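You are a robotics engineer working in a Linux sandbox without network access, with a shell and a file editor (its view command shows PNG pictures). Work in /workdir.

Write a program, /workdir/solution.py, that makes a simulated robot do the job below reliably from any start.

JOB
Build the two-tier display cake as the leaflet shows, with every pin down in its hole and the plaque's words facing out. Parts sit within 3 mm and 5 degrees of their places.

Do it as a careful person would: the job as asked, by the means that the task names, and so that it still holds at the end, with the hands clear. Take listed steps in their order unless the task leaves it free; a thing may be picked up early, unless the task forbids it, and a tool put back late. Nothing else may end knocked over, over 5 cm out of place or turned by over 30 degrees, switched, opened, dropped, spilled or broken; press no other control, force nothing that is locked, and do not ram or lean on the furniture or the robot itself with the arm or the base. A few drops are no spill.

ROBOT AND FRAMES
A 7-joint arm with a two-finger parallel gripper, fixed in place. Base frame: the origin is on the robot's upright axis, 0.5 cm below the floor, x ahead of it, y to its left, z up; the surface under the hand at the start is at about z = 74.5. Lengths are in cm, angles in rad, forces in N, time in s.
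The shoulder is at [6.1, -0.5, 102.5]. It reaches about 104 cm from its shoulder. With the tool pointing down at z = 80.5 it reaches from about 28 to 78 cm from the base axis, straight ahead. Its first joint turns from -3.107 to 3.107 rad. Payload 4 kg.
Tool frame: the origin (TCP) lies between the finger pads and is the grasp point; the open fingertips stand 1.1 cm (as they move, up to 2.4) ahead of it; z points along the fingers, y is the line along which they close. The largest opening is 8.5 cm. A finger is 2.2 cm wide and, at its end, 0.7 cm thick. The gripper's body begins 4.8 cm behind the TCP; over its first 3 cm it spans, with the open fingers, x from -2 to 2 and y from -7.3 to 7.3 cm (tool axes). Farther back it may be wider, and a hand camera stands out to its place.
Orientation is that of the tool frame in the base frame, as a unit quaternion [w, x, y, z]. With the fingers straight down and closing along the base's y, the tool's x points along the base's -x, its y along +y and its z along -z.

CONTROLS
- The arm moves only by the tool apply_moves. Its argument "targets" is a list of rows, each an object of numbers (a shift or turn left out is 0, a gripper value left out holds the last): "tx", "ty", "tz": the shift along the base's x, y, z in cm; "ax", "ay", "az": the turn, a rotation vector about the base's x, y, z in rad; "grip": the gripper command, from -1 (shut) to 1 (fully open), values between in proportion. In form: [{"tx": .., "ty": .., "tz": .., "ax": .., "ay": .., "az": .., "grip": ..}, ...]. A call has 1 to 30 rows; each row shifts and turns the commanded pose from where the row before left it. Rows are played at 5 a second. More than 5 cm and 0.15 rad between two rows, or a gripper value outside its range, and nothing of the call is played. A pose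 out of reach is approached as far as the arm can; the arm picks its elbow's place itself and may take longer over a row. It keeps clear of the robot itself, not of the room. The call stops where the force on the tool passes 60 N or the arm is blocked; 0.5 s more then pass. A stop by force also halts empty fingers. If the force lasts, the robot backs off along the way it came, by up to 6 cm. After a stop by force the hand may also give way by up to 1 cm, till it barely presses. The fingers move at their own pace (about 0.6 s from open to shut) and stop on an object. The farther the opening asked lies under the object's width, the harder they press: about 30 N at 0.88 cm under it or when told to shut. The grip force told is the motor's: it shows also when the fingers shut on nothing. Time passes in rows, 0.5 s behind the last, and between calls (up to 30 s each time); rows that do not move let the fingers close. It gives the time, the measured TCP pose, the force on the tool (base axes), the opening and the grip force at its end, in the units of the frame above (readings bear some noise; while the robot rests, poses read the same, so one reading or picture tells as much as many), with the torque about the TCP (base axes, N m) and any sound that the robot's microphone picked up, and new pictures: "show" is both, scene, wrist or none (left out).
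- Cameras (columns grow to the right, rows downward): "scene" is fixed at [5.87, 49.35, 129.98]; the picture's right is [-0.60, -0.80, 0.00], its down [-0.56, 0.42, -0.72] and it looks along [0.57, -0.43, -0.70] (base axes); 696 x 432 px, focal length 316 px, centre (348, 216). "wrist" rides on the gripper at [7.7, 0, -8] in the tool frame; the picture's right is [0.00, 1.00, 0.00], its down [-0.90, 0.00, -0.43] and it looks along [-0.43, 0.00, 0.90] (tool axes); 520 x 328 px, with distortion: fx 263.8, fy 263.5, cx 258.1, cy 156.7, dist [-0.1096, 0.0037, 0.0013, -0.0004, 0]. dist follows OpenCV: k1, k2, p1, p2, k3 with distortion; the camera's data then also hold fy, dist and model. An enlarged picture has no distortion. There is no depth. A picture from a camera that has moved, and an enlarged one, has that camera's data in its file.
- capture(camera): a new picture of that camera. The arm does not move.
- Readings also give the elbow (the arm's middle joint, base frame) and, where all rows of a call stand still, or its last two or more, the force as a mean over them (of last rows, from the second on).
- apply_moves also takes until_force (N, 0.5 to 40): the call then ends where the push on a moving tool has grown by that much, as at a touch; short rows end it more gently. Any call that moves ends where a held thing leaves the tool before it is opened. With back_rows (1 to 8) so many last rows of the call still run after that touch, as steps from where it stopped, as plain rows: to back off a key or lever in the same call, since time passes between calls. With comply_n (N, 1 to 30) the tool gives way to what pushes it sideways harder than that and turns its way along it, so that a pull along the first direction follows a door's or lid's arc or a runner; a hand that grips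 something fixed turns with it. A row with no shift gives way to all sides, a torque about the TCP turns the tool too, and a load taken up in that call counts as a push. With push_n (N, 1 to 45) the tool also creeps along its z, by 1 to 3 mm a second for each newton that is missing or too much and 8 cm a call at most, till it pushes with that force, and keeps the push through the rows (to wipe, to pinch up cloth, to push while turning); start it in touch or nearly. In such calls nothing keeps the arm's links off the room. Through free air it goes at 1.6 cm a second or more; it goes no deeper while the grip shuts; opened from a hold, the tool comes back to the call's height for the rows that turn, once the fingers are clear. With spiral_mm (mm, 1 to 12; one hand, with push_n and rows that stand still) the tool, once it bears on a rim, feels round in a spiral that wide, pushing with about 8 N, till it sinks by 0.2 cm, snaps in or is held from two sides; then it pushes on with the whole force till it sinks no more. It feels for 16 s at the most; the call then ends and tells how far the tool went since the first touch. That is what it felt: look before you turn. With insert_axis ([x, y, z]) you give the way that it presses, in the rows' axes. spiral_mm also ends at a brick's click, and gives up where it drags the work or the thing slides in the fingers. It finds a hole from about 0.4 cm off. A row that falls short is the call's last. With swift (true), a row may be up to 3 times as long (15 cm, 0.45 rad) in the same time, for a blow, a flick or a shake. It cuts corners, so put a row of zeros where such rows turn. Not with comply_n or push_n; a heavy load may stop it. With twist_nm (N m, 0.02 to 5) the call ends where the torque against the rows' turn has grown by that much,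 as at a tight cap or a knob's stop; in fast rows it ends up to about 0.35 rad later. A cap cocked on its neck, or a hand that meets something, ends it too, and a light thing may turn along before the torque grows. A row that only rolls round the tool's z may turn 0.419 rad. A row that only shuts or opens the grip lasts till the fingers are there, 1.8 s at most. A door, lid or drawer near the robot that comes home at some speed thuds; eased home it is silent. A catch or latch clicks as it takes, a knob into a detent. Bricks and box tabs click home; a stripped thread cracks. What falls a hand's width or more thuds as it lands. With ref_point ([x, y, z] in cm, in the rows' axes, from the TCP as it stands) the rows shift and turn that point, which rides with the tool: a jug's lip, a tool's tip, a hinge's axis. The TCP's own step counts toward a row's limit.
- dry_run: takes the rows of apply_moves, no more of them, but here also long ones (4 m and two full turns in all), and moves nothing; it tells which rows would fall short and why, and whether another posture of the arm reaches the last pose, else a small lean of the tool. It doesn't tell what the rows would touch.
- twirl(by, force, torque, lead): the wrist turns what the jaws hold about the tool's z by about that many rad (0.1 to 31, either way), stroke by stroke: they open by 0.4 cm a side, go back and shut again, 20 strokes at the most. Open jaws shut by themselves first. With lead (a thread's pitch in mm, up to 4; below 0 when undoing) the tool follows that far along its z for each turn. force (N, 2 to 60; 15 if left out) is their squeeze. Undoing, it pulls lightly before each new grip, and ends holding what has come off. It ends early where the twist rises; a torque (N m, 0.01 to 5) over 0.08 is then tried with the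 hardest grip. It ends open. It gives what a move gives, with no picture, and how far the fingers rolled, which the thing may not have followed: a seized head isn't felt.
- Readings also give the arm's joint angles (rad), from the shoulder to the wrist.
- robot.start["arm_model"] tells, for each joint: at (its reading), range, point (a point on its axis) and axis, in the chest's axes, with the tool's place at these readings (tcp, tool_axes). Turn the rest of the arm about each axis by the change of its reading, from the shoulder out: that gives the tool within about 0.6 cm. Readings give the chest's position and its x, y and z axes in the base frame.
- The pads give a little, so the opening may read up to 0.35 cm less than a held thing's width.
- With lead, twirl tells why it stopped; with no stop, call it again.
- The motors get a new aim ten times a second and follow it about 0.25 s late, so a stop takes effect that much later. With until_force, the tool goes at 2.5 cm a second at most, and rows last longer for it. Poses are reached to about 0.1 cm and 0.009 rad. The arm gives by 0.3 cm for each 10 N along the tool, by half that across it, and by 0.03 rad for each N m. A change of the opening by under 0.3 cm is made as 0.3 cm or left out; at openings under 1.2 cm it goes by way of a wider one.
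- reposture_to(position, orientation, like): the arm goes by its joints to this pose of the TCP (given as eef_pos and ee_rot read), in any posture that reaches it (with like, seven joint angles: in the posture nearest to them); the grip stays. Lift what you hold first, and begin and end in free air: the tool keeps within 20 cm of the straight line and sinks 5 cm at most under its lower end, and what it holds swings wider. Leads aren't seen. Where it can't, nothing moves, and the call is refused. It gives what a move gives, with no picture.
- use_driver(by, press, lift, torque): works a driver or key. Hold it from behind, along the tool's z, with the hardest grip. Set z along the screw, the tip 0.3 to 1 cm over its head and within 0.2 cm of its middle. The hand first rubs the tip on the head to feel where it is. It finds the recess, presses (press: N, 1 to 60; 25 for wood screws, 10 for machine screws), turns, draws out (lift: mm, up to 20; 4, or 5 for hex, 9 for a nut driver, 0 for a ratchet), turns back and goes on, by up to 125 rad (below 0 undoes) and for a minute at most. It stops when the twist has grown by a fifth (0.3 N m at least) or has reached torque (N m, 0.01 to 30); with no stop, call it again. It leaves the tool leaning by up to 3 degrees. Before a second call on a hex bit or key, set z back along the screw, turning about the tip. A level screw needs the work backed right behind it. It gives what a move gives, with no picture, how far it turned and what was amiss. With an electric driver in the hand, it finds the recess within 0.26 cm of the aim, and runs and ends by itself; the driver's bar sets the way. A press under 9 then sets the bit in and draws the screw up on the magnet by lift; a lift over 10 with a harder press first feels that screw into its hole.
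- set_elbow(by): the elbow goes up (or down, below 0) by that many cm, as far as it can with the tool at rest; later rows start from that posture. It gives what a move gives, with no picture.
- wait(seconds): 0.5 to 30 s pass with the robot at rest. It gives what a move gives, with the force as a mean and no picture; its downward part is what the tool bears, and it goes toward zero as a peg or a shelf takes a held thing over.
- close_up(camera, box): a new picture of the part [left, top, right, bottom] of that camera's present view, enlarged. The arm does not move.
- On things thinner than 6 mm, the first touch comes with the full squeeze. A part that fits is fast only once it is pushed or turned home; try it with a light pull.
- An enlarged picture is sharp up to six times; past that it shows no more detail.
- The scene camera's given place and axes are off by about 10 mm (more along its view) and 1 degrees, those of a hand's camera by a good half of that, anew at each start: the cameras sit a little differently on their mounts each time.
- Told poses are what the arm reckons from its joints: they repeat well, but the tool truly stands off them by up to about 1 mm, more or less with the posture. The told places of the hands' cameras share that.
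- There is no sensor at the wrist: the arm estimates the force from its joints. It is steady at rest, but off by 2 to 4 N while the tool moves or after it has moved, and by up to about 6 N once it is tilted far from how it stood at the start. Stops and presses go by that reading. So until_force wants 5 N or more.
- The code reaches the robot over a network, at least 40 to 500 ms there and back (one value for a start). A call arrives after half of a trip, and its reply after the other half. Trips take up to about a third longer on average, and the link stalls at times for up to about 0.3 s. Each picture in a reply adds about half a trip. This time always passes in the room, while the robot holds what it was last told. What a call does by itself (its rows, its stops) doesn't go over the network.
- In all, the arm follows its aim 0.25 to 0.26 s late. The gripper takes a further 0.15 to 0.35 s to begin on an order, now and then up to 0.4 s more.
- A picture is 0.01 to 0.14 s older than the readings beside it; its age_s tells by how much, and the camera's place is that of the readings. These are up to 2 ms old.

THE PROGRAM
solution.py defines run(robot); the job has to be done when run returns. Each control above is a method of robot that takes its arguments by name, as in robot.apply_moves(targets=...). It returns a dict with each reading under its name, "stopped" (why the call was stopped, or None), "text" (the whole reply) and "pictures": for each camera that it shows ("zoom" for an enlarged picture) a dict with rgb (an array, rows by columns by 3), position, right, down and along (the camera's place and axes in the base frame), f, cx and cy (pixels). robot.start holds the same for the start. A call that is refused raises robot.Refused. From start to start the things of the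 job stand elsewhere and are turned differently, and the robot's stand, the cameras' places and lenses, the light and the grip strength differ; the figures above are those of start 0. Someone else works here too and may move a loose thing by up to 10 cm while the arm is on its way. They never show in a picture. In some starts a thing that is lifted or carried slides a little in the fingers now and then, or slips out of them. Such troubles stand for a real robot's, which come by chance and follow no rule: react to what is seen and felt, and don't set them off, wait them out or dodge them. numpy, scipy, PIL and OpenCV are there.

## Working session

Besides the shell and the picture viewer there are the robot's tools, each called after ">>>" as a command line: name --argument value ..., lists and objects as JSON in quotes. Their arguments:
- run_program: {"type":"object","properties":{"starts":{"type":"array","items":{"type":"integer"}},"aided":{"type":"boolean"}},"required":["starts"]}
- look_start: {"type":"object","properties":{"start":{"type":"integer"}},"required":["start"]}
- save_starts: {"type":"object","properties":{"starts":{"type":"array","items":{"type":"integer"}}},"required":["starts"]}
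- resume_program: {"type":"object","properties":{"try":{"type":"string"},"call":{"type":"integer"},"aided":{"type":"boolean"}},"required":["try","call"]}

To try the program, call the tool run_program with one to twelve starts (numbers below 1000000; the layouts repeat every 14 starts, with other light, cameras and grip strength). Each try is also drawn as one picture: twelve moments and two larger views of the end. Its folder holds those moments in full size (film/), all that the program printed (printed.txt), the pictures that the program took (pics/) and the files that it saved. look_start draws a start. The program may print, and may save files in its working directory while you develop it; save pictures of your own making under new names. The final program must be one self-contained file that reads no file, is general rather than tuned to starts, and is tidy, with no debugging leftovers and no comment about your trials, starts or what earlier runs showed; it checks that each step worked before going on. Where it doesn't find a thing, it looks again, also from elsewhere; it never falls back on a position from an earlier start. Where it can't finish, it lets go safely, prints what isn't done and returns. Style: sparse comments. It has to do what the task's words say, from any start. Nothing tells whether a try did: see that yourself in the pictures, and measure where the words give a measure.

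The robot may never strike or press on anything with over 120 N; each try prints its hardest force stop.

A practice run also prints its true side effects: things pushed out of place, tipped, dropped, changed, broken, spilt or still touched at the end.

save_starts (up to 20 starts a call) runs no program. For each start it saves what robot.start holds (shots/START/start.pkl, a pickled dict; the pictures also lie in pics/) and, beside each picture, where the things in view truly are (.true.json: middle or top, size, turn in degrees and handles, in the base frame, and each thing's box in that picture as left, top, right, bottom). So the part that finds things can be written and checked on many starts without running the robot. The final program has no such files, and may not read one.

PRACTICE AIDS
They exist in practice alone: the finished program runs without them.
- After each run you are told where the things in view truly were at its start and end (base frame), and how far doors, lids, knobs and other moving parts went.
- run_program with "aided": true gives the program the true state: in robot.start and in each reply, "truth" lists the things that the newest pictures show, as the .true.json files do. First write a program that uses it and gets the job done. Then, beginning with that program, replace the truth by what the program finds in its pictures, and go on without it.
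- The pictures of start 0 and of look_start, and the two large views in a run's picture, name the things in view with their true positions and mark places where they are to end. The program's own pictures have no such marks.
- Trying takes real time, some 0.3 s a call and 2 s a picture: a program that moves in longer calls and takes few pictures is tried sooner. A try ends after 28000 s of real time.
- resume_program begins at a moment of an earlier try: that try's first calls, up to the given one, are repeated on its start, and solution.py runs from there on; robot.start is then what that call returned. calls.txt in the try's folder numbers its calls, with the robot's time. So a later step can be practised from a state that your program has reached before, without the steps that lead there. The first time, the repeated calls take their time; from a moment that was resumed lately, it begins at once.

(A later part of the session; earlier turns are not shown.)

```bash
cd /workdir && cat dev/src/10_*.py dev/src/20_*.py dev/src/30_*.py
```

```text
"""Builds the two-tier display cake. Lengths in cm, angles in rad, base frame unless named."""
from contextlib import suppress
from dataclasses import dataclass
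from functools import cached_property, lru_cache
from itertools import combinations, cycle, islice, product

import cv2
import numpy as np
from scipy.optimize import least_squares
from scipy.spatial.transform import Rotation

AHEAD, LEFT, UP = np.eye(3)
NOTHING = np.empty((0, 3))
rad = np.radians
norm = np.linalg.norm
outer = np.multiply.outer


class Setback(Exception):
    """A step did not work and may be tried again."""


# ---------------------------------------------------------------- geometry

def unit(v):
    return v / np.maximum(norm(v, axis=-1, keepdims=True), 1e-12)


def dot(a, b):
    return np.sum(a * b, -1)


def rot(vector):
    return Rotation.from_rotvec(vector).as_matrix()


def rotvec(matrix):
    return Rotation.from_matrix(matrix).as_rotvec()


def rot_z(angle):
    return rot(outer(angle, UP))


def heading(angle):
    return np.stack([np.cos(angle), np.sin(angle), np.zeros_like(angle)], -1)


def bearing(v):
    return np.arctan2(v[..., 1], v[..., 0])


def circle(count):
    return np.arange(count) * 2 * np.pi / count


def wrap(angle):
    return (angle + np.pi) % (2 * np.pi) - np.pi


def angle_between(a, b):
    return np.arccos(np.clip(dot(unit(a), unit(b)), -1, 1))


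def swing(a, b):
    """Rotation vector of the shortest turn from direction a to direction b."""
    return unit(np.cross(a, b) + 1e-9 * AHEAD) * angle_between(a, b)[..., None]


def at_height(point, z):
    return point * [1, 1, 0] + outer(z, UP)


def flat_distance(a, b):
    return norm((a - b)[..., :2], axis=-1)


def ramp(value, zero, one):
    return np.clip((value - zero) / (one - zero), 0, 1)


def every(*choices):
    """All combinations of the choices, as one flat array for each."""
    return [grid.ravel() for grid in np.meshgrid(*choices, indexing="ij")]


def square(middle, half, step):
    return middle + np.stack(every(*[np.arange(-half, half + 0.01, step)] * 2, [0]), -1)


def meeting_points(origins, rays):
    """Where rays (views, ..., 3) from several origins come closest, and by how much they miss."""
    across = np.eye(3) - rays[..., :, None] * rays[..., None, :]
    origins = np.reshape(origins, (-1,) + (1,) * (rays.ndim - 2) + (3,))
    points = np.linalg.solve(across.sum(0) + 1e-9 * np.eye(3), (across @ origins[..., None]).sum(0))[..., 0]
    return points, norm(np.cross(points - origins, rays), axis=-1).max(0)


class Pose:
    """One rigid pose, or an array of them."""

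    def __init__(self, p=np.zeros(3), R=np.eye(3)):
        count = np.broadcast_shapes(np.shape(p)[:-1], np.shape(R)[:-2])
        self.p, self.R = p + np.zeros(count + (3,)), R + np.zeros(count + (3, 3))
        self.x, self.y, self.z = self.R[..., 0], self.R[..., 1], self.R[..., 2]

    @staticmethod
    def gather(poses):
        return Pose(np.vstack([pose.p.reshape(-1, 3) for pose in poses]),
                    np.vstack([pose.R.reshape(-1, 3, 3) for pose in poses]))

    def __getitem__(self, index):
        return Pose(self.p[index], self.R[index])

    def __matmul__(self, other):
        return Pose(self.p + dot(self.R, other.p[..., None, :]), self.R @ other.R)

    def inverse(self):
        back = np.swapaxes(self.R, -1, -2)
        return Pose(-dot(back, self.p[..., None, :]), back)

    def shifted(self, shift):
        return Pose(self.p + shift, self.R)

    def carry(self, points):
        return self.p[..., None, :] + points @ np.swapaxes(self.R, -1, -2)


# ---------------------------------------------------------------- arm

TOOL_DOWN = np.diag([1.0, -1.0, -1.0])
FULL_OPENING = 8.5


class Kinematics:
    """Predicts what the arm can reach and how its joints follow a path."""

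    def __init__(self, start):
        model = start["arm_model"]
        origin, axes = np.array(start["chest position"]), np.array(start["chest axes"])
        self.zero = np.array(model["at"])
        self.limits = np.array(model["range"])
        self.points = origin + np.array(model["point"]) @ axes
        self.axes = unit(np.array(model["axis"]) @ axes)
        self.tcp = origin + np.array(model["tcp"]) @ axes
        self.tool = (np.array(model["tool_axes"]) @ axes).T
        self.shoulder = at_height(self.points[0], self.points[1, 2])
        self.upper = norm(self.points[3] - self.points[1])
        self.fore = norm(self.points[5] - self.points[3])
        self.hand = norm(self.tcp - self.points[5])

    def forward(self, joints):
        turn, shift, points, axes = np.eye(3), np.zeros(3), [], []
        for point, axis, step in zip(self.points, self.axes, rot(self.axes * (joints - self.zero)[:, None])):
            points.append(turn @ point + shift)
            axes.append(turn @ axis)
            shift = shift + turn @ (point - step @ point)
            turn = turn @ step
        return Pose(turn @ self.tcp + shift, turn @ self.tool), np.array(points), np.array(axes)

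    def follow(self, joints, path):
        """Joint angles at the end of a path, or None if a joint runs out or the elbow sinks."""
        for aim in path:
            for _ in range(3):
                tool, points, axes = self.forward(joints)
                J = np.vstack([np.cross(axes, tool.p - points).T / 100, axes.T])
                error = np.r_[(aim.p - tool.p) / 100, rotvec(aim.R @ tool.R.T)]
                joints = joints + J.T @ np.linalg.solve(J @ J.T + 1e-5 * np.eye(6), error)
            slack = np.minimum(joints - self.limits[:, 0], self.limits[:, 1] - joints).min()
            if slack < 0.02 or norm(error) > 0.004 or joints[5] < 0.1 or points[3, 2] < self.shoulder[2] - 8:
                return None
        return joints

    def posture(self, pose):
        """The elbow-up arm at poses: shoulder to wrist, shoulder to elbow, and the wrist's three angles."""
        span = pose.p - self.hand * pose.z - self.shoulder
        length = norm(span, axis=-1, keepdims=True)
        along = span / length
        cos = np.clip((self.upper ** 2 + length ** 2 - self.fore ** 2) / (2 * self.upper * length), -1, 1)
        elbow = self.upper * (along * cos + unit(UP - along * along[..., 2:]) * np.sqrt(1 - cos ** 2))
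        hinge = unit(np.cross(span - elbow, pose.z))
        outward = np.cross(pose.z, hinge)
        return (span, elbow, angle_between(hinge, np.cross(UP, along)), angle_between(span - elbow, pose.z),
                np.arctan2(dot(pose.y, outward), dot(pose.x, outward)))

    def slack(self, pose):
        """How far poses lie inside the working range; below 0 they are outside."""
        span, elbow, forearm_roll, bend, hand_roll = self.posture(pose)
        length = norm(span, axis=-1)
        return np.min([(self.upper + self.fore - 1.0 - length) / 15, (length - 27) / 15,
                       (dot(elbow, heading(bearing(span))) - 4) / 15, bend - 0.3, self.limits[5, 1] - 0.1 - bend,
                       2.3 - forearm_roll, 0.6 * (2.9 - abs(hand_roll)), 2.2 - abs(bearing(span))], axis=0)

    def drawn_in(self, pose, margin=0.7):
        """Poses, moved toward the robot if they lie beyond its reach."""
        span = self.posture(pose)[0]
        most = np.sqrt(np.maximum((self.upper + self.fore - margin) ** 2 - span[..., 2:] ** 2, 1))
        level = at_height(span, 0)
        return pose.shifted(-unit(level) * np.maximum(norm(level, axis=-1, keepdims=True) - most, 0))

    def split(self, pose):
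        """A pose as azimuth, radius, height, lean (two values) and twist about the tool."""
        azimuth = bearing(pose.p - self.shoulder)
        local = rot_z(-azimuth) @ pose.R
        lean = swing(-UP, local[:, 2])
        roll = self.posture(pose)[4]
        twist = roll + wrap(bearing((rot(-lean) @ local)[:, 0]) - roll)
        return np.array([azimuth, flat_distance(pose.p, self.shoulder), pose.p[2], lean[0], lean[1], twist])

    def join(self, values):
        azimuth, radius, z, lean_x, lean_y, twist = np.asarray(values, float).T
        return Pose(at_height(self.shoulder + radius[..., None] * heading(azimuth), z),
                    rot_z(azimuth) @ rot(np.stack([lean_x, lean_y, 0 * z], -1)) @ rot_z(twist) @ TOOL_DOWN)

    def arc(self, a, b, fineness=1):
        """Poses from one split pose to another, one for each row."""
        change = np.abs(b - a)
        length = norm([change[0] * max(a[1], b[1]), change[1], change[2]])
        count = int(fineness * max(length / 4.0, (change[0] + norm(change[3:5]) + change[5]) / 0.14)) + 1
        return self.join(np.linspace(a, b, count + 1)[1:])

    def tidy_joints(self, pose):
        """Joint angles for a pose with the elbow up and no joint wound up."""
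        joints = np.array([0, 0.5, 0, 1.4, 0, 1.2, 0])
        goal = self.split(pose)
        joints[0] = wrap(goal[0] - self.split(self.forward(joints)[0])[0]) / self.axes[0, 2]
        reached = self.follow(joints, self.arc(self.split(self.forward(joints)[0]), goal))
        return joints if reached is None else reached


def line(start, end, step=3.0):
    """Poses on the straight way between two poses, one for each row."""
    shift, turn = end.p - start.p, rotvec(end.R @ start.R.T)
    count = int(max(norm(shift) / step, norm(turn) / 0.145)) + 1
    share = np.arange(1, count + 1)[:, None] / count
    return Pose(start.p + share * shift, rot(share * turn) @ start.R)


class Arm:
    """Plays poses on the robot and keeps its latest readings; load outlines what it holds, in the tool frame."""

    def __init__(self, robot):
        self.robot, self.load, self.slipped, self.asked = robot, NOTHING, False, FULL_OPENING
        self.note(robot.start)

    def note(self, reply):
        self.pose = Pose(reply["eef_pos"], Rotation.from_quat(np.roll(reply["ee_rot"], -1)).as_matrix())
        self.joints = np.array(reply["joint angles"], float)
        self.opening, self.grip_force = reply["gripper_width"], reply["grasp_force"]
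        self.stopped = reply.get("stopped")
        self.slipped |= "left the tool" in (self.stopped or "")

    def play(self, path, **options):
        """Moves through the poses; false if the robot stopped on the way."""
        path = list(path)
        for first in range(0, len(path), 28):
            poses = list(line(self.pose, path[first], 4.8)) + path[first + 1:first + 28]
            rows = [dict(zip(("tx", "ty", "tz", "ax", "ay", "az"), np.r_[b.p - a.p, rotvec(b.R @ a.R.T)].tolist()))
                    for a, b in zip([self.pose] + poses, poses)]
            try:
                self.note(self.robot.apply_moves(targets=rows[:30], **options))
            except self.robot.Refused as refusal:
                raise Setback(f"a move was refused ({refusal})") from refusal
            if self.stopped or norm(self.pose.p - poses[-1].p) > 1.0:
                return False
        return True

    def slide(self, goal, step=2.0, **options):
        return self.play(line(self.pose, goal, step), **options)

    def set_opening(self, width):
        grip = float(np.clip(2 * width / FULL_OPENING - 1, -1, 1))
        self.note(self.robot.apply_moves(targets=[{"grip": grip}] * 3))
        self.slipped, self.asked = False, width

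    def reposture(self, pose, joints):
        orientation = np.roll(Rotation.from_matrix(pose.R).as_quat(), 1)
        self.note(self.robot.reposture_to(position=pose.p.tolist(), orientation=orientation.tolist(),
                                          like=joints.tolist()))

    def raise_elbow(self):
        with suppress(self.robot.Refused):
            self.note(self.robot.set_elbow(by=20))


# ---------------------------------------------------------------- pictures

# Hue in degrees (from, to), saturation (from, to) and brightness against the table's (from, to).
COLOURS = {
    "red": (-28, 16, 0.62, 2, 0.1, 9),
    "green": (60, 135, 0.24, 2, 0.15, 9),
    "orange": (15, 42, 0.45, 2, 0.25, 9),
    "gold": (34, 60, 0.42, 2, 0.6, 9),
    "blue": (190, 255, 0.3, 2, 0.1, 9),
    "pink": (-50, 28, 0.1, 0.42, 0.85, 9),
    "wood": (2, 42, 0.3, 2, 0.1, 1.25),
    "bright orange": (15, 42, 0.5, 2, 0.95, 9),
    "white": (-200, 200, -1, 0.38, 0.25, 9),
    "pale": (-200, 200, -1, 0.42, 0.15, 9),
    "any": (-200, 200, -1, 2, 0.1, 9),
    "plain": (-200, 200, -1, 0.17, 0.25, 9),
    "bare": (-200, 200, -1, 0.14, 0.72, 9),
}


def finger_tip(opening):
    return 2.4 - 1.3 * (max(opening - 0.9, 0) / 7.6) ** 2.4


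def hand_boxes(opening):
    """The hand as boxes (x, y and z ranges) in the tool frame: fingers, linkage, body."""
    half, tip = opening / 2, finger_tip(opening)
    fingers = [(-1.1, 1.1, half, half + 0.7, tip - 0.6, tip), (-1.1, 1.1, half, half + 1.35, tip - 4.2, tip - 0.6)]
    linkage = [(-1.4, 1.4, half, half + 3.1, tip - 6.0, tip - 4.1), (-1.8, 1.8, 0, half / 2 + 5.2, -9.0, -4.4)]
    body = [(-3.8, 3.8, -3.8, 3.8, -35, -10), (-5.3, -3, -1.7, 1.7, -12, -8.3),
            (5.5, 9.4, -2.1, 2.1, -11.5, -8.4), (3, 7.6, -4.5, 4.5, -16.6, -13.4)]
    mirror = np.array([1, 1, -1, -1, 1, 1])
    return np.r_[fingers, fingers * mirror], np.r_[linkage, linkage * mirror], np.array(body)


def box_points(box, spacing=99.0):
    """Points on the faces of a box."""
    ranges = np.reshape(box, (3, 2))
    points = np.stack(every(*[np.linspace(a, b, int(abs(b - a) / spacing) + 2) for a, b in ranges]), -1)
    return points[(points[..., None] == ranges).any((1, 2))]


class Mount:
    """How a camera truly sits against its told place, in its own axes."""

    def __init__(self):
        self.set(np.zeros(6))

    def set(self, values):
        self.shift, self.turn = values[:3], rot(values[3:])


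def grey_of(picture):
    """The colour in which a picture shows the grey table."""
    pixels = picture["rgb"][::3, ::3].reshape(-1, 3).astype(float)
    high, low = pixels.max(1), pixels.min(1)
    plain = (low > 0.72 * high) & (high > 0.75 * np.median(high)) & (high < 245)
    return np.median(pixels[plain] if plain.sum() > 100 else pixels, 0) + 1


class View:
    """A picture with its camera model; colours are scaled so that the table is about 1."""

    def __init__(self, picture, mount, cast=None, opening=FULL_OPENING, load=NOTHING):
        self.picture, self.mount, self.tool, self.opening, self.load = picture, mount, None, opening, load
        self.told = Pose(picture["position"], np.array([picture["right"], picture["down"], picture["along"]]).T)
        self.focal = np.array([picture["f"], picture.get("fy") or picture["f"]])
        self.middle = np.array([picture["cx"], picture["cy"]]) - 0.5
        self.dist = np.array(picture["dist"], float) if "dist" in picture else np.zeros(5)
        self.size = np.array(picture["rgb"].shape[1::-1])
        grey = grey_of(picture)
        grey = grey if cast is None else cast * grey.mean() / cast.mean()
        self.rgb = cv2.GaussianBlur((picture["rgb"] / grey).astype(np.float32), (0, 0), 0.7)
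        self.layers = {"light": self.rgb.mean(2)}

    @property
    def origin(self):
        return self.told.p + self.told.R @ self.mount.shift

    @property
    def axes(self):
        return self.told.R @ self.mount.turn

    def distort(self, xy):
        if not self.dist.any():
            return xy
        k1, k2, p1, p2, k3 = self.dist
        x, y = xy[..., 0], xy[..., 1]
        r2 = np.minimum(x * x + y * y, 2.6)
        scale = 1 + r2 * (k1 + r2 * (k2 + r2 * k3))
        return np.stack([x * scale + 2 * p1 * x * y + p2 * (r2 + 2 * x * x),
                         y * scale + 2 * p2 * x * y + p1 * (r2 + 2 * y * y)], -1)

    def project(self, points):
        local = (points - self.origin) @ self.axes
        return self.distort(np.clip(local[..., :2] / np.maximum(local[..., 2:], 1e-3), -5, 5)) * self.focal + self.middle

    def ray(self, pixels):
        xy = seen = (pixels - self.middle) / self.focal
        for _ in range(15):
            xy = xy + seen - self.distort(xy)
        return unit(np.concatenate([xy, np.ones_like(xy[..., :1])], -1) @ self.axes.T)

    def on_level(self, pixels, z):
        ray = self.ray(pixels)
        return self.origin + ray * ((z - self.origin[2]) / np.minimum(ray[..., 2], -1e-3))[..., None]

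    def scale(self, point):
        """Pixels to the cm at a point."""
        return self.focal[0] / max((point - self.origin) @ self.axes[:, 2], 4.0)

    def sample(self, image, pixels):
        """An image's values at pixels; 0 outside of it."""
        flat = pixels.reshape(-1, 2).astype(np.float32)
        where = np.pad(flat, ((0, 512 - len(flat) % 512), (0, 0))).reshape(-1, 512, 2)
        values = cv2.remap(image, where, None, cv2.INTER_LINEAR).reshape((-1,) + image.shape[2:])
        return values[:len(flat)].reshape(pixels.shape[:-1] + image.shape[2:])

    def layer(self, colour):
        """How well each pixel matches a named colour, from 0 to 1."""
        if colour not in self.layers:
            hue, saturation, value = cv2.split(cv2.cvtColor(self.rgb, cv2.COLOR_RGB2HSV))
            h0, h1, s0, s1, v0, v1 = COLOURS[colour]
            off = abs((hue - (h0 + h1) / 2 + 180) % 360 - 180) - (h1 - h0) / 2
            match = (ramp(off, 2, -2) * ramp(np.minimum(saturation - s0, s1 - saturation), -0.04, 0.04)
                     * ramp(np.minimum(value - v0, v1 - value), -0.05, 0.05))
            self.layers[colour] = match.astype(np.float32)
        return self.layers[colour]

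    def contrast(self, pixels, others):
        a, b = self.sample(self.rgb, pixels), self.sample(self.rgb, others)
        return np.tanh(7 * norm(a - b, axis=-1) / (norm(a + b, axis=-1) + 0.3))

    def blot(self, image, points):
        cv2.fillConvexPoly(image, cv2.convexHull(self.project(points).round().astype(np.int32)), 0)

    @cached_property
    def free(self):
        """1 where the hand does not hide the scene."""
        image = np.ones(self.rgb.shape[:2], np.float32)
        if self.tool is not None:
            fingers, linkage, _ = hand_boxes(self.opening - 0.2)
            for box in np.r_[fingers, linkage[::2]] + [-0.15, 0.15, 0, 0, 0, 0.15]:
                self.blot(image, self.tool.carry(box_points(box)))
            self.blot(image, self.tool.carry(box_points([2, 2, -3, 3, -7.8, -5.4])))
            for _, x, _, y, _, z in linkage[::2]:
                outer_link = np.array([[x, abs(y), z - 0.3], [x, abs(y) / 2 + 4, -6], [x, 6.5, -7.8], [x, 1, -7.8]])
                self.blot(image, self.tool.carry(outer_link * [1, np.sign(y), 1]))
        if len(self.load):
            self.blot(image, self.tool.carry(self.load))
        return image

    def sees(self, points):
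        return self.sample(self.free, self.project(points)) > 0.99

    def holes(self, near, dimmest=0.62):
        """Pixels of the small dark holes in bright surfaces at about the distance of a point."""
        scale = self.scale(near)
        green = self.rgb[..., 1]
        width = min(int(3.2 * scale), 200) | 1
        ground = cv2.medianBlur(np.clip(green * 100, 1, 255).astype(np.uint8), width) / 100
        shade = green / ground
        weight = ramp(shade, 0.92, 0.78)
        count, labels, stats, _ = cv2.connectedComponentsWithStats((weight > 0.1).astype(np.uint8))
        found = []
        for label in range(1, count):
            x, y, w, h, area = stats[label]
            box = np.s_[y:y + h, x:x + w]
            whole = min(x, y, self.size[0] - x - w, self.size[1] - y - h) > 1 and self.free[box].all()
            if whole and 0.08 < area / scale ** 2 < 3 and area > 0.55 * w * h and shade[box].min() < 0.6 \
                    and ground[box].mean() > dimmest:
                moments = cv2.moments(weight[box] * (labels[box] == label))
                found.append([x + moments["m10"] / moments["m00"], y + moments["m01"] / moments["m00"]])
        return np.reshape(found, (-1, 2))


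class Camera:
    """The camera on the hand."""

    def __init__(self, robot, arm):
        self.robot, self.arm, self.mount, self.casts = robot, arm, Mount(), {}
        self.first = View(robot.start["pictures"]["wrist"], self.mount)
        self.on_tool = arm.pose.inverse() @ self.first.told

    def view(self, reply, name, load=NOTHING):
        view = View(reply["pictures"][name], self.mount, self.casts.get(name), self.arm.opening, load)
        tool = view.told @ self.on_tool.inverse()
        view.tool = self.arm.pose = Pose(tool.p, rot(rotvec(tool.R)))
        return view

    def wide(self):
        return self.view(self.robot.capture(camera="wrist"), "wrist", self.arm.load)

    def close(self, point, radius):
        """An enlarged picture of what lies within a radius of a point."""
        like = self.first
        point = (like.told @ (self.arm.pose @ self.on_tool).inverse() @ Pose(point)).p
        half = like.size * np.clip(radius * like.scale(point) / like.size[1], 0.08, 0.45)
        middle = np.clip(like.project(point), half + 1, like.size - half - 1)
        return self.view(self.robot.close_up(camera="wrist", box=np.r_[middle - half, middle + half].tolist()), "zoom")

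    def learn_colours(self, views, point):
        self.casts = {"wrist": np.median([grey_of(view.picture) for view in views], 0),
                      "zoom": grey_of(self.close(point, 99).picture)}
```

```bash
cd /workdir && cat dev/src/60_*.py dev/src/70_*.py dev/src/85_*.py
```

```text
# ---------------------------------------------------------------- moving and looking

class Mover:
    """Takes the hand through free air."""

    def __init__(self, arm, camera, kinematics):
        self.arm, self.camera, self.kin = arm, camera, kinematics

    def route(self, goal, relief):
        """A low path to the goal within the working range and clear of all things, or None."""
        kin = self.kin
        ends = kin.split(self.arm.pose), kin.split(goal)
        least = min(kin.slack(self.arm.pose), kin.slack(goal), 0) - 0.04

        def free(a, b, margin):
            poses = kin.arc(a, b, 2)
            return kin.slack(poses).min() > least and relief.roomy(poses, self.arm.opening, self.arm.load, margin).all()

        def ways_up(end, height):
            for upright, inward in product((1, 0.6, 0), (0, 4, -5, 10, -12, 20)):
                via = np.r_[end[0], end[1] - inward, max(end[2], height), upright * end[3:5], end[5]]
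                if free(via, via, 2.0) and (free(end, via, 0.3) or upright == 1 and inward == 0):
                    yield via

        if free(*ends, 2.0):
            return list(kin.arc(*ends))
        for height in min(ends[0][2], ends[1][2]) + np.arange(3, 45, 3):
            for first, second in product(*(islice(ways_up(end, height), 0, 12, 3) for end in ends)):
                if free(first, second, 2.0):
                    return [*kin.arc(ends[0], first), *kin.arc(first, second), *kin.arc(second, ends[1])]
        return None

    def travel(self, goal, relief):
        arm, kin = self.arm, self.kin
        path = self.route(goal, relief)
        if path is None:
            raise Setback("there is no free way for the hand")
        if kin.follow(arm.joints, path) is None or (abs(arm.joints[2]) > 0.9 and not len(arm.load)):
            arm.raise_elbow()
        if kin.follow(arm.joints, path) is None:
            self.untwist(goal, relief)
            path = self.route(goal, relief)
        if not (path and arm.play(path)):
            raise Setback(f"the arm stopped on its way ({arm.stopped})")

    def untwist(self, goal, relief):
        """Goes by the joints, high above everything, to a tidy posture on the goal's side."""
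        arm, kin = self.arm, self.kin
        here, there = (kin.join([azimuth, 54, kin.shoulder[2] + 7, 0, 0, twist])
                       for azimuth, *_, twist in (kin.split(arm.pose), kin.split(goal)))
        arm.play(self.route(here, relief) or line(arm.pose, here))
        for _ in range(3):
            if arm.pose.p[2] > kin.shoulder[2] - 2:
                with suppress(arm.robot.Refused):
                    return arm.reposture(there, kin.tidy_joints(there))
            unwound = rot(-0.9 * arm.joints[6] * kin.forward(arm.joints)[2][6]) @ arm.pose.R
            arm.slide(Pose(at_height(arm.pose.p, there.p[2]), unwound))
            arm.raise_elbow()
            there = there.shifted(4 * UP)
        raise Setback("the arm finds no better posture")

    def viewpoint(self, point, relief, distance, wanted=None, unlike=()):
        """A tool pose that shows a point, from a wanted side or from another side than earlier views."""
        kin, on_tool = self.kin, self.camera.on_tool
        pans, row = ([-0.55, 0.55], -0.28) if len(self.arm.load) else ([-0.3, 0, 0.3], -0.08)
        lean, side, twist, pan = every(rad([0, 14, 28, 42]), circle(8), rad(np.arange(-150, 151, 25)), pans)
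        turn = rot_z(bearing(point - kin.shoulder)) @ rot(lean[:, None] * heading(side)) @ rot_z(twist) @ TOOL_DOWN
        toward = -dot(turn, (unit(outer(pan, AHEAD) + [0, row, 1]) @ on_tool.R.T)[:, None])
        tools = Pose(point + distance * toward - turn @ on_tool.p, turn)
        slack = kin.slack(tools)
        cost = (0.4 * lean + 0.25 * norm(rotvec(turn @ self.arm.pose.R.T), axis=-1) + 0.3 * ramp(slack, 0.4, 0)
                + 0.3 * abs(pan) + 2.0 * ~relief.in_sight(point, point + toward))
        if wanted is None:
            cost += 2 * np.maximum(angle_between(toward, UP) - rad(32), 0)
        else:
            cost += 4 * angle_between(toward, wanted)
        for view in unlike:
            cost += 5 * np.maximum(rad(42) - angle_between(toward, view.origin - point), 0)
        for extra in (0, 5, 10, 18):
            backed = tools.shifted(extra * toward)
            best = [k for k in np.argsort(cost + 99 * (kin.slack(backed) < 0.08))[:150] if cost[k] < cost.min() + 1 + extra / 3]
            good = (kin.slack(backed[best]) >= 0.08) & relief.roomy(backed[best], self.arm.opening, self.arm.load)
            if good.any():
                return backed[best[good.argmax()]]
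        raise Setback("no place to look from")

    def look_at(self, point, relief, distance, radius=None, **options):
        """A wide view toward a point, or a close one of what lies within a radius of it."""
        self.travel(self.viewpoint(point, relief, distance, **options), relief)
        return self.camera.close(point, radius) if radius else self.camera.wide()


# ---------------------------------------------------------------- the cakes
# The large cake's frame lies at the middle of its top, with x toward the plaque's slot.

BOARD_HEIGHT, CAKE_HEIGHT = 0.8, 7.8
FRUIT_HOLES = 7.1 * heading(circle(9))
PILLAR_HOLES = 3.6 * heading(circle(3) + rad(60))
TOP_HOLES = np.r_[FRUIT_HOLES, PILLAR_HOLES]
SLOT = np.array([10.8, 0, 2.2 - CAKE_HEIGHT])
UPPER_TIER = 5.13 * UP
CANDLE_HOLES = at_height(3.7 * heading(circle(6) + rad(30)), SMALL_CAKE.middle)


def find_board(views, chart, table_heights):
    """The middle of the cake's top, by its gold board on a table of one of the heights; or None."""
    found = []
    for table in table_heights:
        gold = chart.evidence(views, "gold", table + BOARD_HEIGHT)
        cream = (ramp(chart.evidence(views, "light", table + CAKE_HEIGHT), 0.85, 1.1)
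                 * (1 - chart.evidence(views, "gold", table + CAKE_HEIGHT)))
        rim = chart.ring_mean(gold, 10.2, 11.9) - chart.ring_mean(gold, 12.1, 13.8)
        found += [(score, at_height(point, table + CAKE_HEIGHT))
                  for score, point in chart.peaks(rim * ramp(chart.ring_mean(cream, 0, 8), 0.1, 0.4), 0.2, 25, 1)]
    return max(found, key=lambda find: find[0])[1] if found else None


def pair_holes(view, pixels, places, reach):
    """Indices of the places that have a seen hole within reach, and the pixels of these holes."""
    if not len(pixels) or not len(places):
        return np.zeros(0, int), np.zeros((0, 2))
    off = norm(view.on_level(pixels, places[:, 2:]) - places[:, None], axis=-1)
    matched = np.flatnonzero(off.min(1) < reach)
    return matched, pixels[off.argmin(1)[matched]]


def match_holes(view, near, pattern, stretch):
    """The pose in which a flat pattern of holes is seen about a point, or None."""
    points = view.on_level(view.holes(near), near[2])
    seen = points[flat_distance(points, near) < norm(pattern[0]) + 4] @ [1, 1j, 0]
    model = pattern @ [1, 1j, 0]
    i, j, k = every(range(len(seen)), range(len(seen)), range(3))
    if len(seen) < 0.66 * len(model):
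        return None
    turn = (seen[j] - seen[i]) / (model[k + 3] - model[k])
    middle = seen[i] - turn * model[k]
    off = abs((middle[:, None] + turn[:, None] * model)[..., None] - seen).min(-1)
    score = ramp(off, 0.8, 0.1).mean(1) * (abs(abs(turn) - 1) < stretch)
    best = score.argmax()
    if score[best] < 0.6:
        return None
    return Pose(np.array([middle[best].real, middle[best].imag, near[2]]), rot_z(np.angle(turn[best])))


def calibrate(views, mount, top):
    """Fits the camera's mount and the bare cake's pose to its twelve holes; None if they disagree."""
    found = [(view, pose) for view in views if (pose := match_holes(view, top, TOP_HOLES, 0.15))]
    if len(found) < 4:
        return None
    yaw = np.angle(sum(np.exp(3j * bearing(pose.x)) for _, pose in found)) / 3
    pairs = [(view, *pair_holes(view, view.holes(top), Pose(pose.p, rot_z(yaw)).carry(TOP_HOLES), 1.3))
             for view, pose in found]

    def misses(values):
        mount.set(values[:6])
        places = Pose(values[6:9], rot_z(values[9])).carry(TOP_HOLES)
        return np.concatenate([(view.project(places[index]) - pixels).ravel() for view, index, pixels in pairs]
                              + [values[:3] / 2, values[3:6] / 0.04])

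    fit = least_squares(misses, np.r_[np.zeros(6), top, yaw], loss="soft_l1")
    if np.percentile(abs(fit.fun), 92) > 1.5:
        return None
    places = Pose(fit.x[6:9], rot_z(fit.x[9])).carry(TOP_HOLES)
    pairs = [(view, *pair_holes(view, view.holes(top), places, 0.6)) for view in views]
    values = least_squares(misses, fit.x, loss="soft_l1", f_scale=0.5).x
    mount.set(values[:6])
    return Pose(values[6:9], rot_z(values[9]))


def slot_score(view, slot):
    """How clearly a view shows the lines of the slot at a pose."""
    points = slot.carry(outer(np.arange(-0.5, 0.5, 0.04), AHEAD)[:, None] + outer(np.arange(-1.5, 1.6, 0.3), LEFT))
    light = view.sample(view.layer("light"), view.project(points)).mean(1)
    return abs(np.diff(light)).sum() / (light.mean() + 0.2)


def seen_holes(view, places, reach):
    """The places that show as holes in a view, each as (view, place, pixel)."""
    index, pixels = pair_holes(view, view.holes(places.mean(0), 0.25), places, reach) if len(places) else ([], [])
    return [(view, places[k], pixel) for k, pixel in zip(index, pixels)]


def fit_marks(marks, pivot, play, axes=np.eye(3)):
    """The move about a pivot that brings places onto their pixels, and how far each then misses."""
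    def move(values):
        turn = rot(axes @ values[3:])
        return Pose(pivot + axes @ values[:3] - turn @ pivot, turn)

    def misses(values):
        places = move(values).carry(np.array([place for _, place, _ in marks]))
        return np.array([(view.project(place) - pixel) / view.scale(place) for place, (view, _, pixel) in zip(places, marks)])

    values = play * least_squares(lambda x: np.r_[misses(x * play).ravel() / 0.04, x], np.zeros(6), loss="soft_l1").x
    return move(values), norm(misses(values), axis=1)


# ---------------------------------------------------------------- looking over the table

ROUGH_TABLE_HEIGHT = 74.5


class Surveyor:
    """Moves the camera about to set up the scene and to keep it current."""

    def __init__(self, mover):
        self.mover, self.arm, self.camera, self.kin = mover, mover.arm, mover.camera, mover.kin
        self.scene, self.sweep_turns = None, cycle(rad([8, -8, 0, 20, -20]))

    def sweep(self, azimuth, table, relief):
        views = []
        offsets = rad(np.linspace(-65, 65, 6))
        if self.kin.split(self.arm.pose)[0] > azimuth:
            offsets = offsets[::-1]
        for radius, lean, way in ((46, 0, 1), (50, 24, -1), (60, 42, 1)):
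            for offset in offsets[::way]:
                with suppress(Setback):
                    self.mover.travel(self.kin.join([azimuth + offset, radius, table + 30, 0, -rad(lean), 0]), relief)
                    views.append(self.camera.wide())
        return views

    def look_around(self, point, relief, distance, slope, turn=0.0):
        sides = bearing(point - self.kin.shoulder) + turn + circle(4)
        return [self.mover.look_at(point, relief, distance, wanted=UP + slope * heading(side)) for side in sides]

    def set_up(self, overview):
        """Finds the bare cake, calibrates the camera on it, and takes stock of the table."""
        chart, table = Chart(30 * AHEAD, 90), ROUGH_TABLE_HEIGHT
        relief = Relief(chart, np.full(chart.points.shape[:2], table + 16))
        heights = table + np.array([-2.4, 0, 2.0])
        top = find_board([overview], chart, heights)
        with suppress(Setback):
            self.mover.untwist(self.kin.join([self.kin.split(self.arm.pose)[0], 50, table + 30, 0, 0, 0]), relief)
        for turn in (0.0, 0.8, -0.8, 0.4):
            views = self.sweep(turn if top is None else bearing(top - self.kin.shoulder), table, relief)
            top = find_board(views, chart, heights)
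            if top is not None:
                views += self.look_around(top, relief, 28, 0.55, turn)
                self.camera.learn_colours(views[-4:], top)
                if cake := calibrate(views, self.camera.mount, top):
                    self.scene = Scene(cake, find_leaflet(views, cake.p[2] - CAKE_HEIGHT, cake.p))
                    self.scene.take_stock(views)
                    self.find_slot()
                    return
        raise Setback("the large cake was not found")

    def find_slot(self):
        """Turns the cake's frame to the one of three possible sides that has the slot."""
        scene = self.scene
        cakes, relief = scene.cake @ Pose(R=rot_z(circle(3))), scene.relief()
        scores = [slot_score(self.mover.look_at(slot.p, relief, 26, 6, wanted=UP + 0.15 * slot.x), slot)
                  for slot in cakes @ Pose(SLOT)]
        trace("slot", np.array(scores))
        scene.cake = cakes[np.argmax(scores)]

    def find_cake_again(self, slope=0.5):
        scene = self.scene
        heights, before = scene.heights(), scene.cake
        around = flat_distance(scene.chart.points, before.p)
        relief = Relief(scene.chart, np.maximum(heights, heights[around < 9].max() * (around < 20)))
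        for turn in (0.0, 0.8, 0.4):
            views = self.look_around(scene.cake.p, relief, 36, slope, turn)
            top = find_board(views, Chart(scene.cake.p, 35), [scene.table])
            scene.match_cake(views, scene.cake.p if top is None else top)
            if scene.track_cake(views):
                if not scene.seats[0].filled and flat_distance(scene.cake.p, before.p) > 1:
                    self.find_slot()
                return views
        raise Setback("the large cake was not found again")

    def survey(self):
        scene = self.scene
        self.find_cake_again()
        relief = Relief(scene.chart, np.maximum(scene.heights(), scene.table + 12))
        self.arm.set_opening(FULL_OPENING)
        azimuth = bearing(scene.cake.p - self.kin.shoulder) + next(self.sweep_turns)
        scene.take_stock(self.sweep(azimuth, scene.table, relief))
        trace("stock", self)

    def inspect(self):
        """Looks at the cake from all sides and marks as empty each seat that does not show its part's colour."""
        scene = self.scene
        views = self.find_cake_again(slope=0.9)
        for seat in scene.seats:
            body = seat.kind.body
            if seat.filled and body.tinted:
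                axis = scene.pose_of(seat).carry(outer(body.heights(4), UP))
                seat.filled = max(view.sample(view.layer(body.colour), view.project(axis)).mean() for view in views) > 0.4
                trace("inspect", seat.kind.name, np.array([view.sample(view.layer(body.colour), view.project(axis)).mean() for view in views]))

    def measure(self, part):
        """Measures a loose part from close by, and the fruit next to it."""
        scene, relief, views = self.scene, self.scene.relief(), []
        beside = [other for other in scene.loose if other.kind.round and other is not part and not other.measured
                  and flat_distance(other.centre, part.centre) < 7]
        radius = max([part.kind.reach + 2] + [flat_distance(other.centre, part.centre) + 2 for other in beside])
        grounds = {scene.ground(point) for point in square(part.centre, 2.4, 1.2) if not part.upright}
        for count in range(1, 5):
            views.append(self.mover.look_at(part.centre, relief, 20, radius, unlike=views))
            if count >= (2 if part.upright and part.kind in (CANDLE, SMALL_CAKE) else 3):
                if pose := measure(part.kind, part.centre, grounds, views):
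                    break
        else:
            scene.false_finds.append(Part(part.kind, part.pose))
            raise Setback(f"a {part.kind.name} is not where it was seen")
        part.pose, part.measured = pose, True
        if part.kind in (PLAQUE, CANDLE) and not part.upright:
            lowest = pose.carry(part.kind.points)[:, 2].min()
            part.pose = pose.shifted(np.clip(min((z - lowest for z in grounds or [lowest]), key=abs), -0.2, 0.2) * UP)
        if part.kind is PLAQUE and part.upright and flat_distance(pose.p, scene.cake.p) > 13:
            scene.plaque_stand = pose
        trace("measured", part, count)
        for other in beside:
            pose = measure_fruit(other.kind, other.centre, views[:3])
            if pose and norm(other.kind.centre(pose) - other.centre) < 1.2:
                other.pose, other.measured = pose, True
                trace("  beside", other)
```

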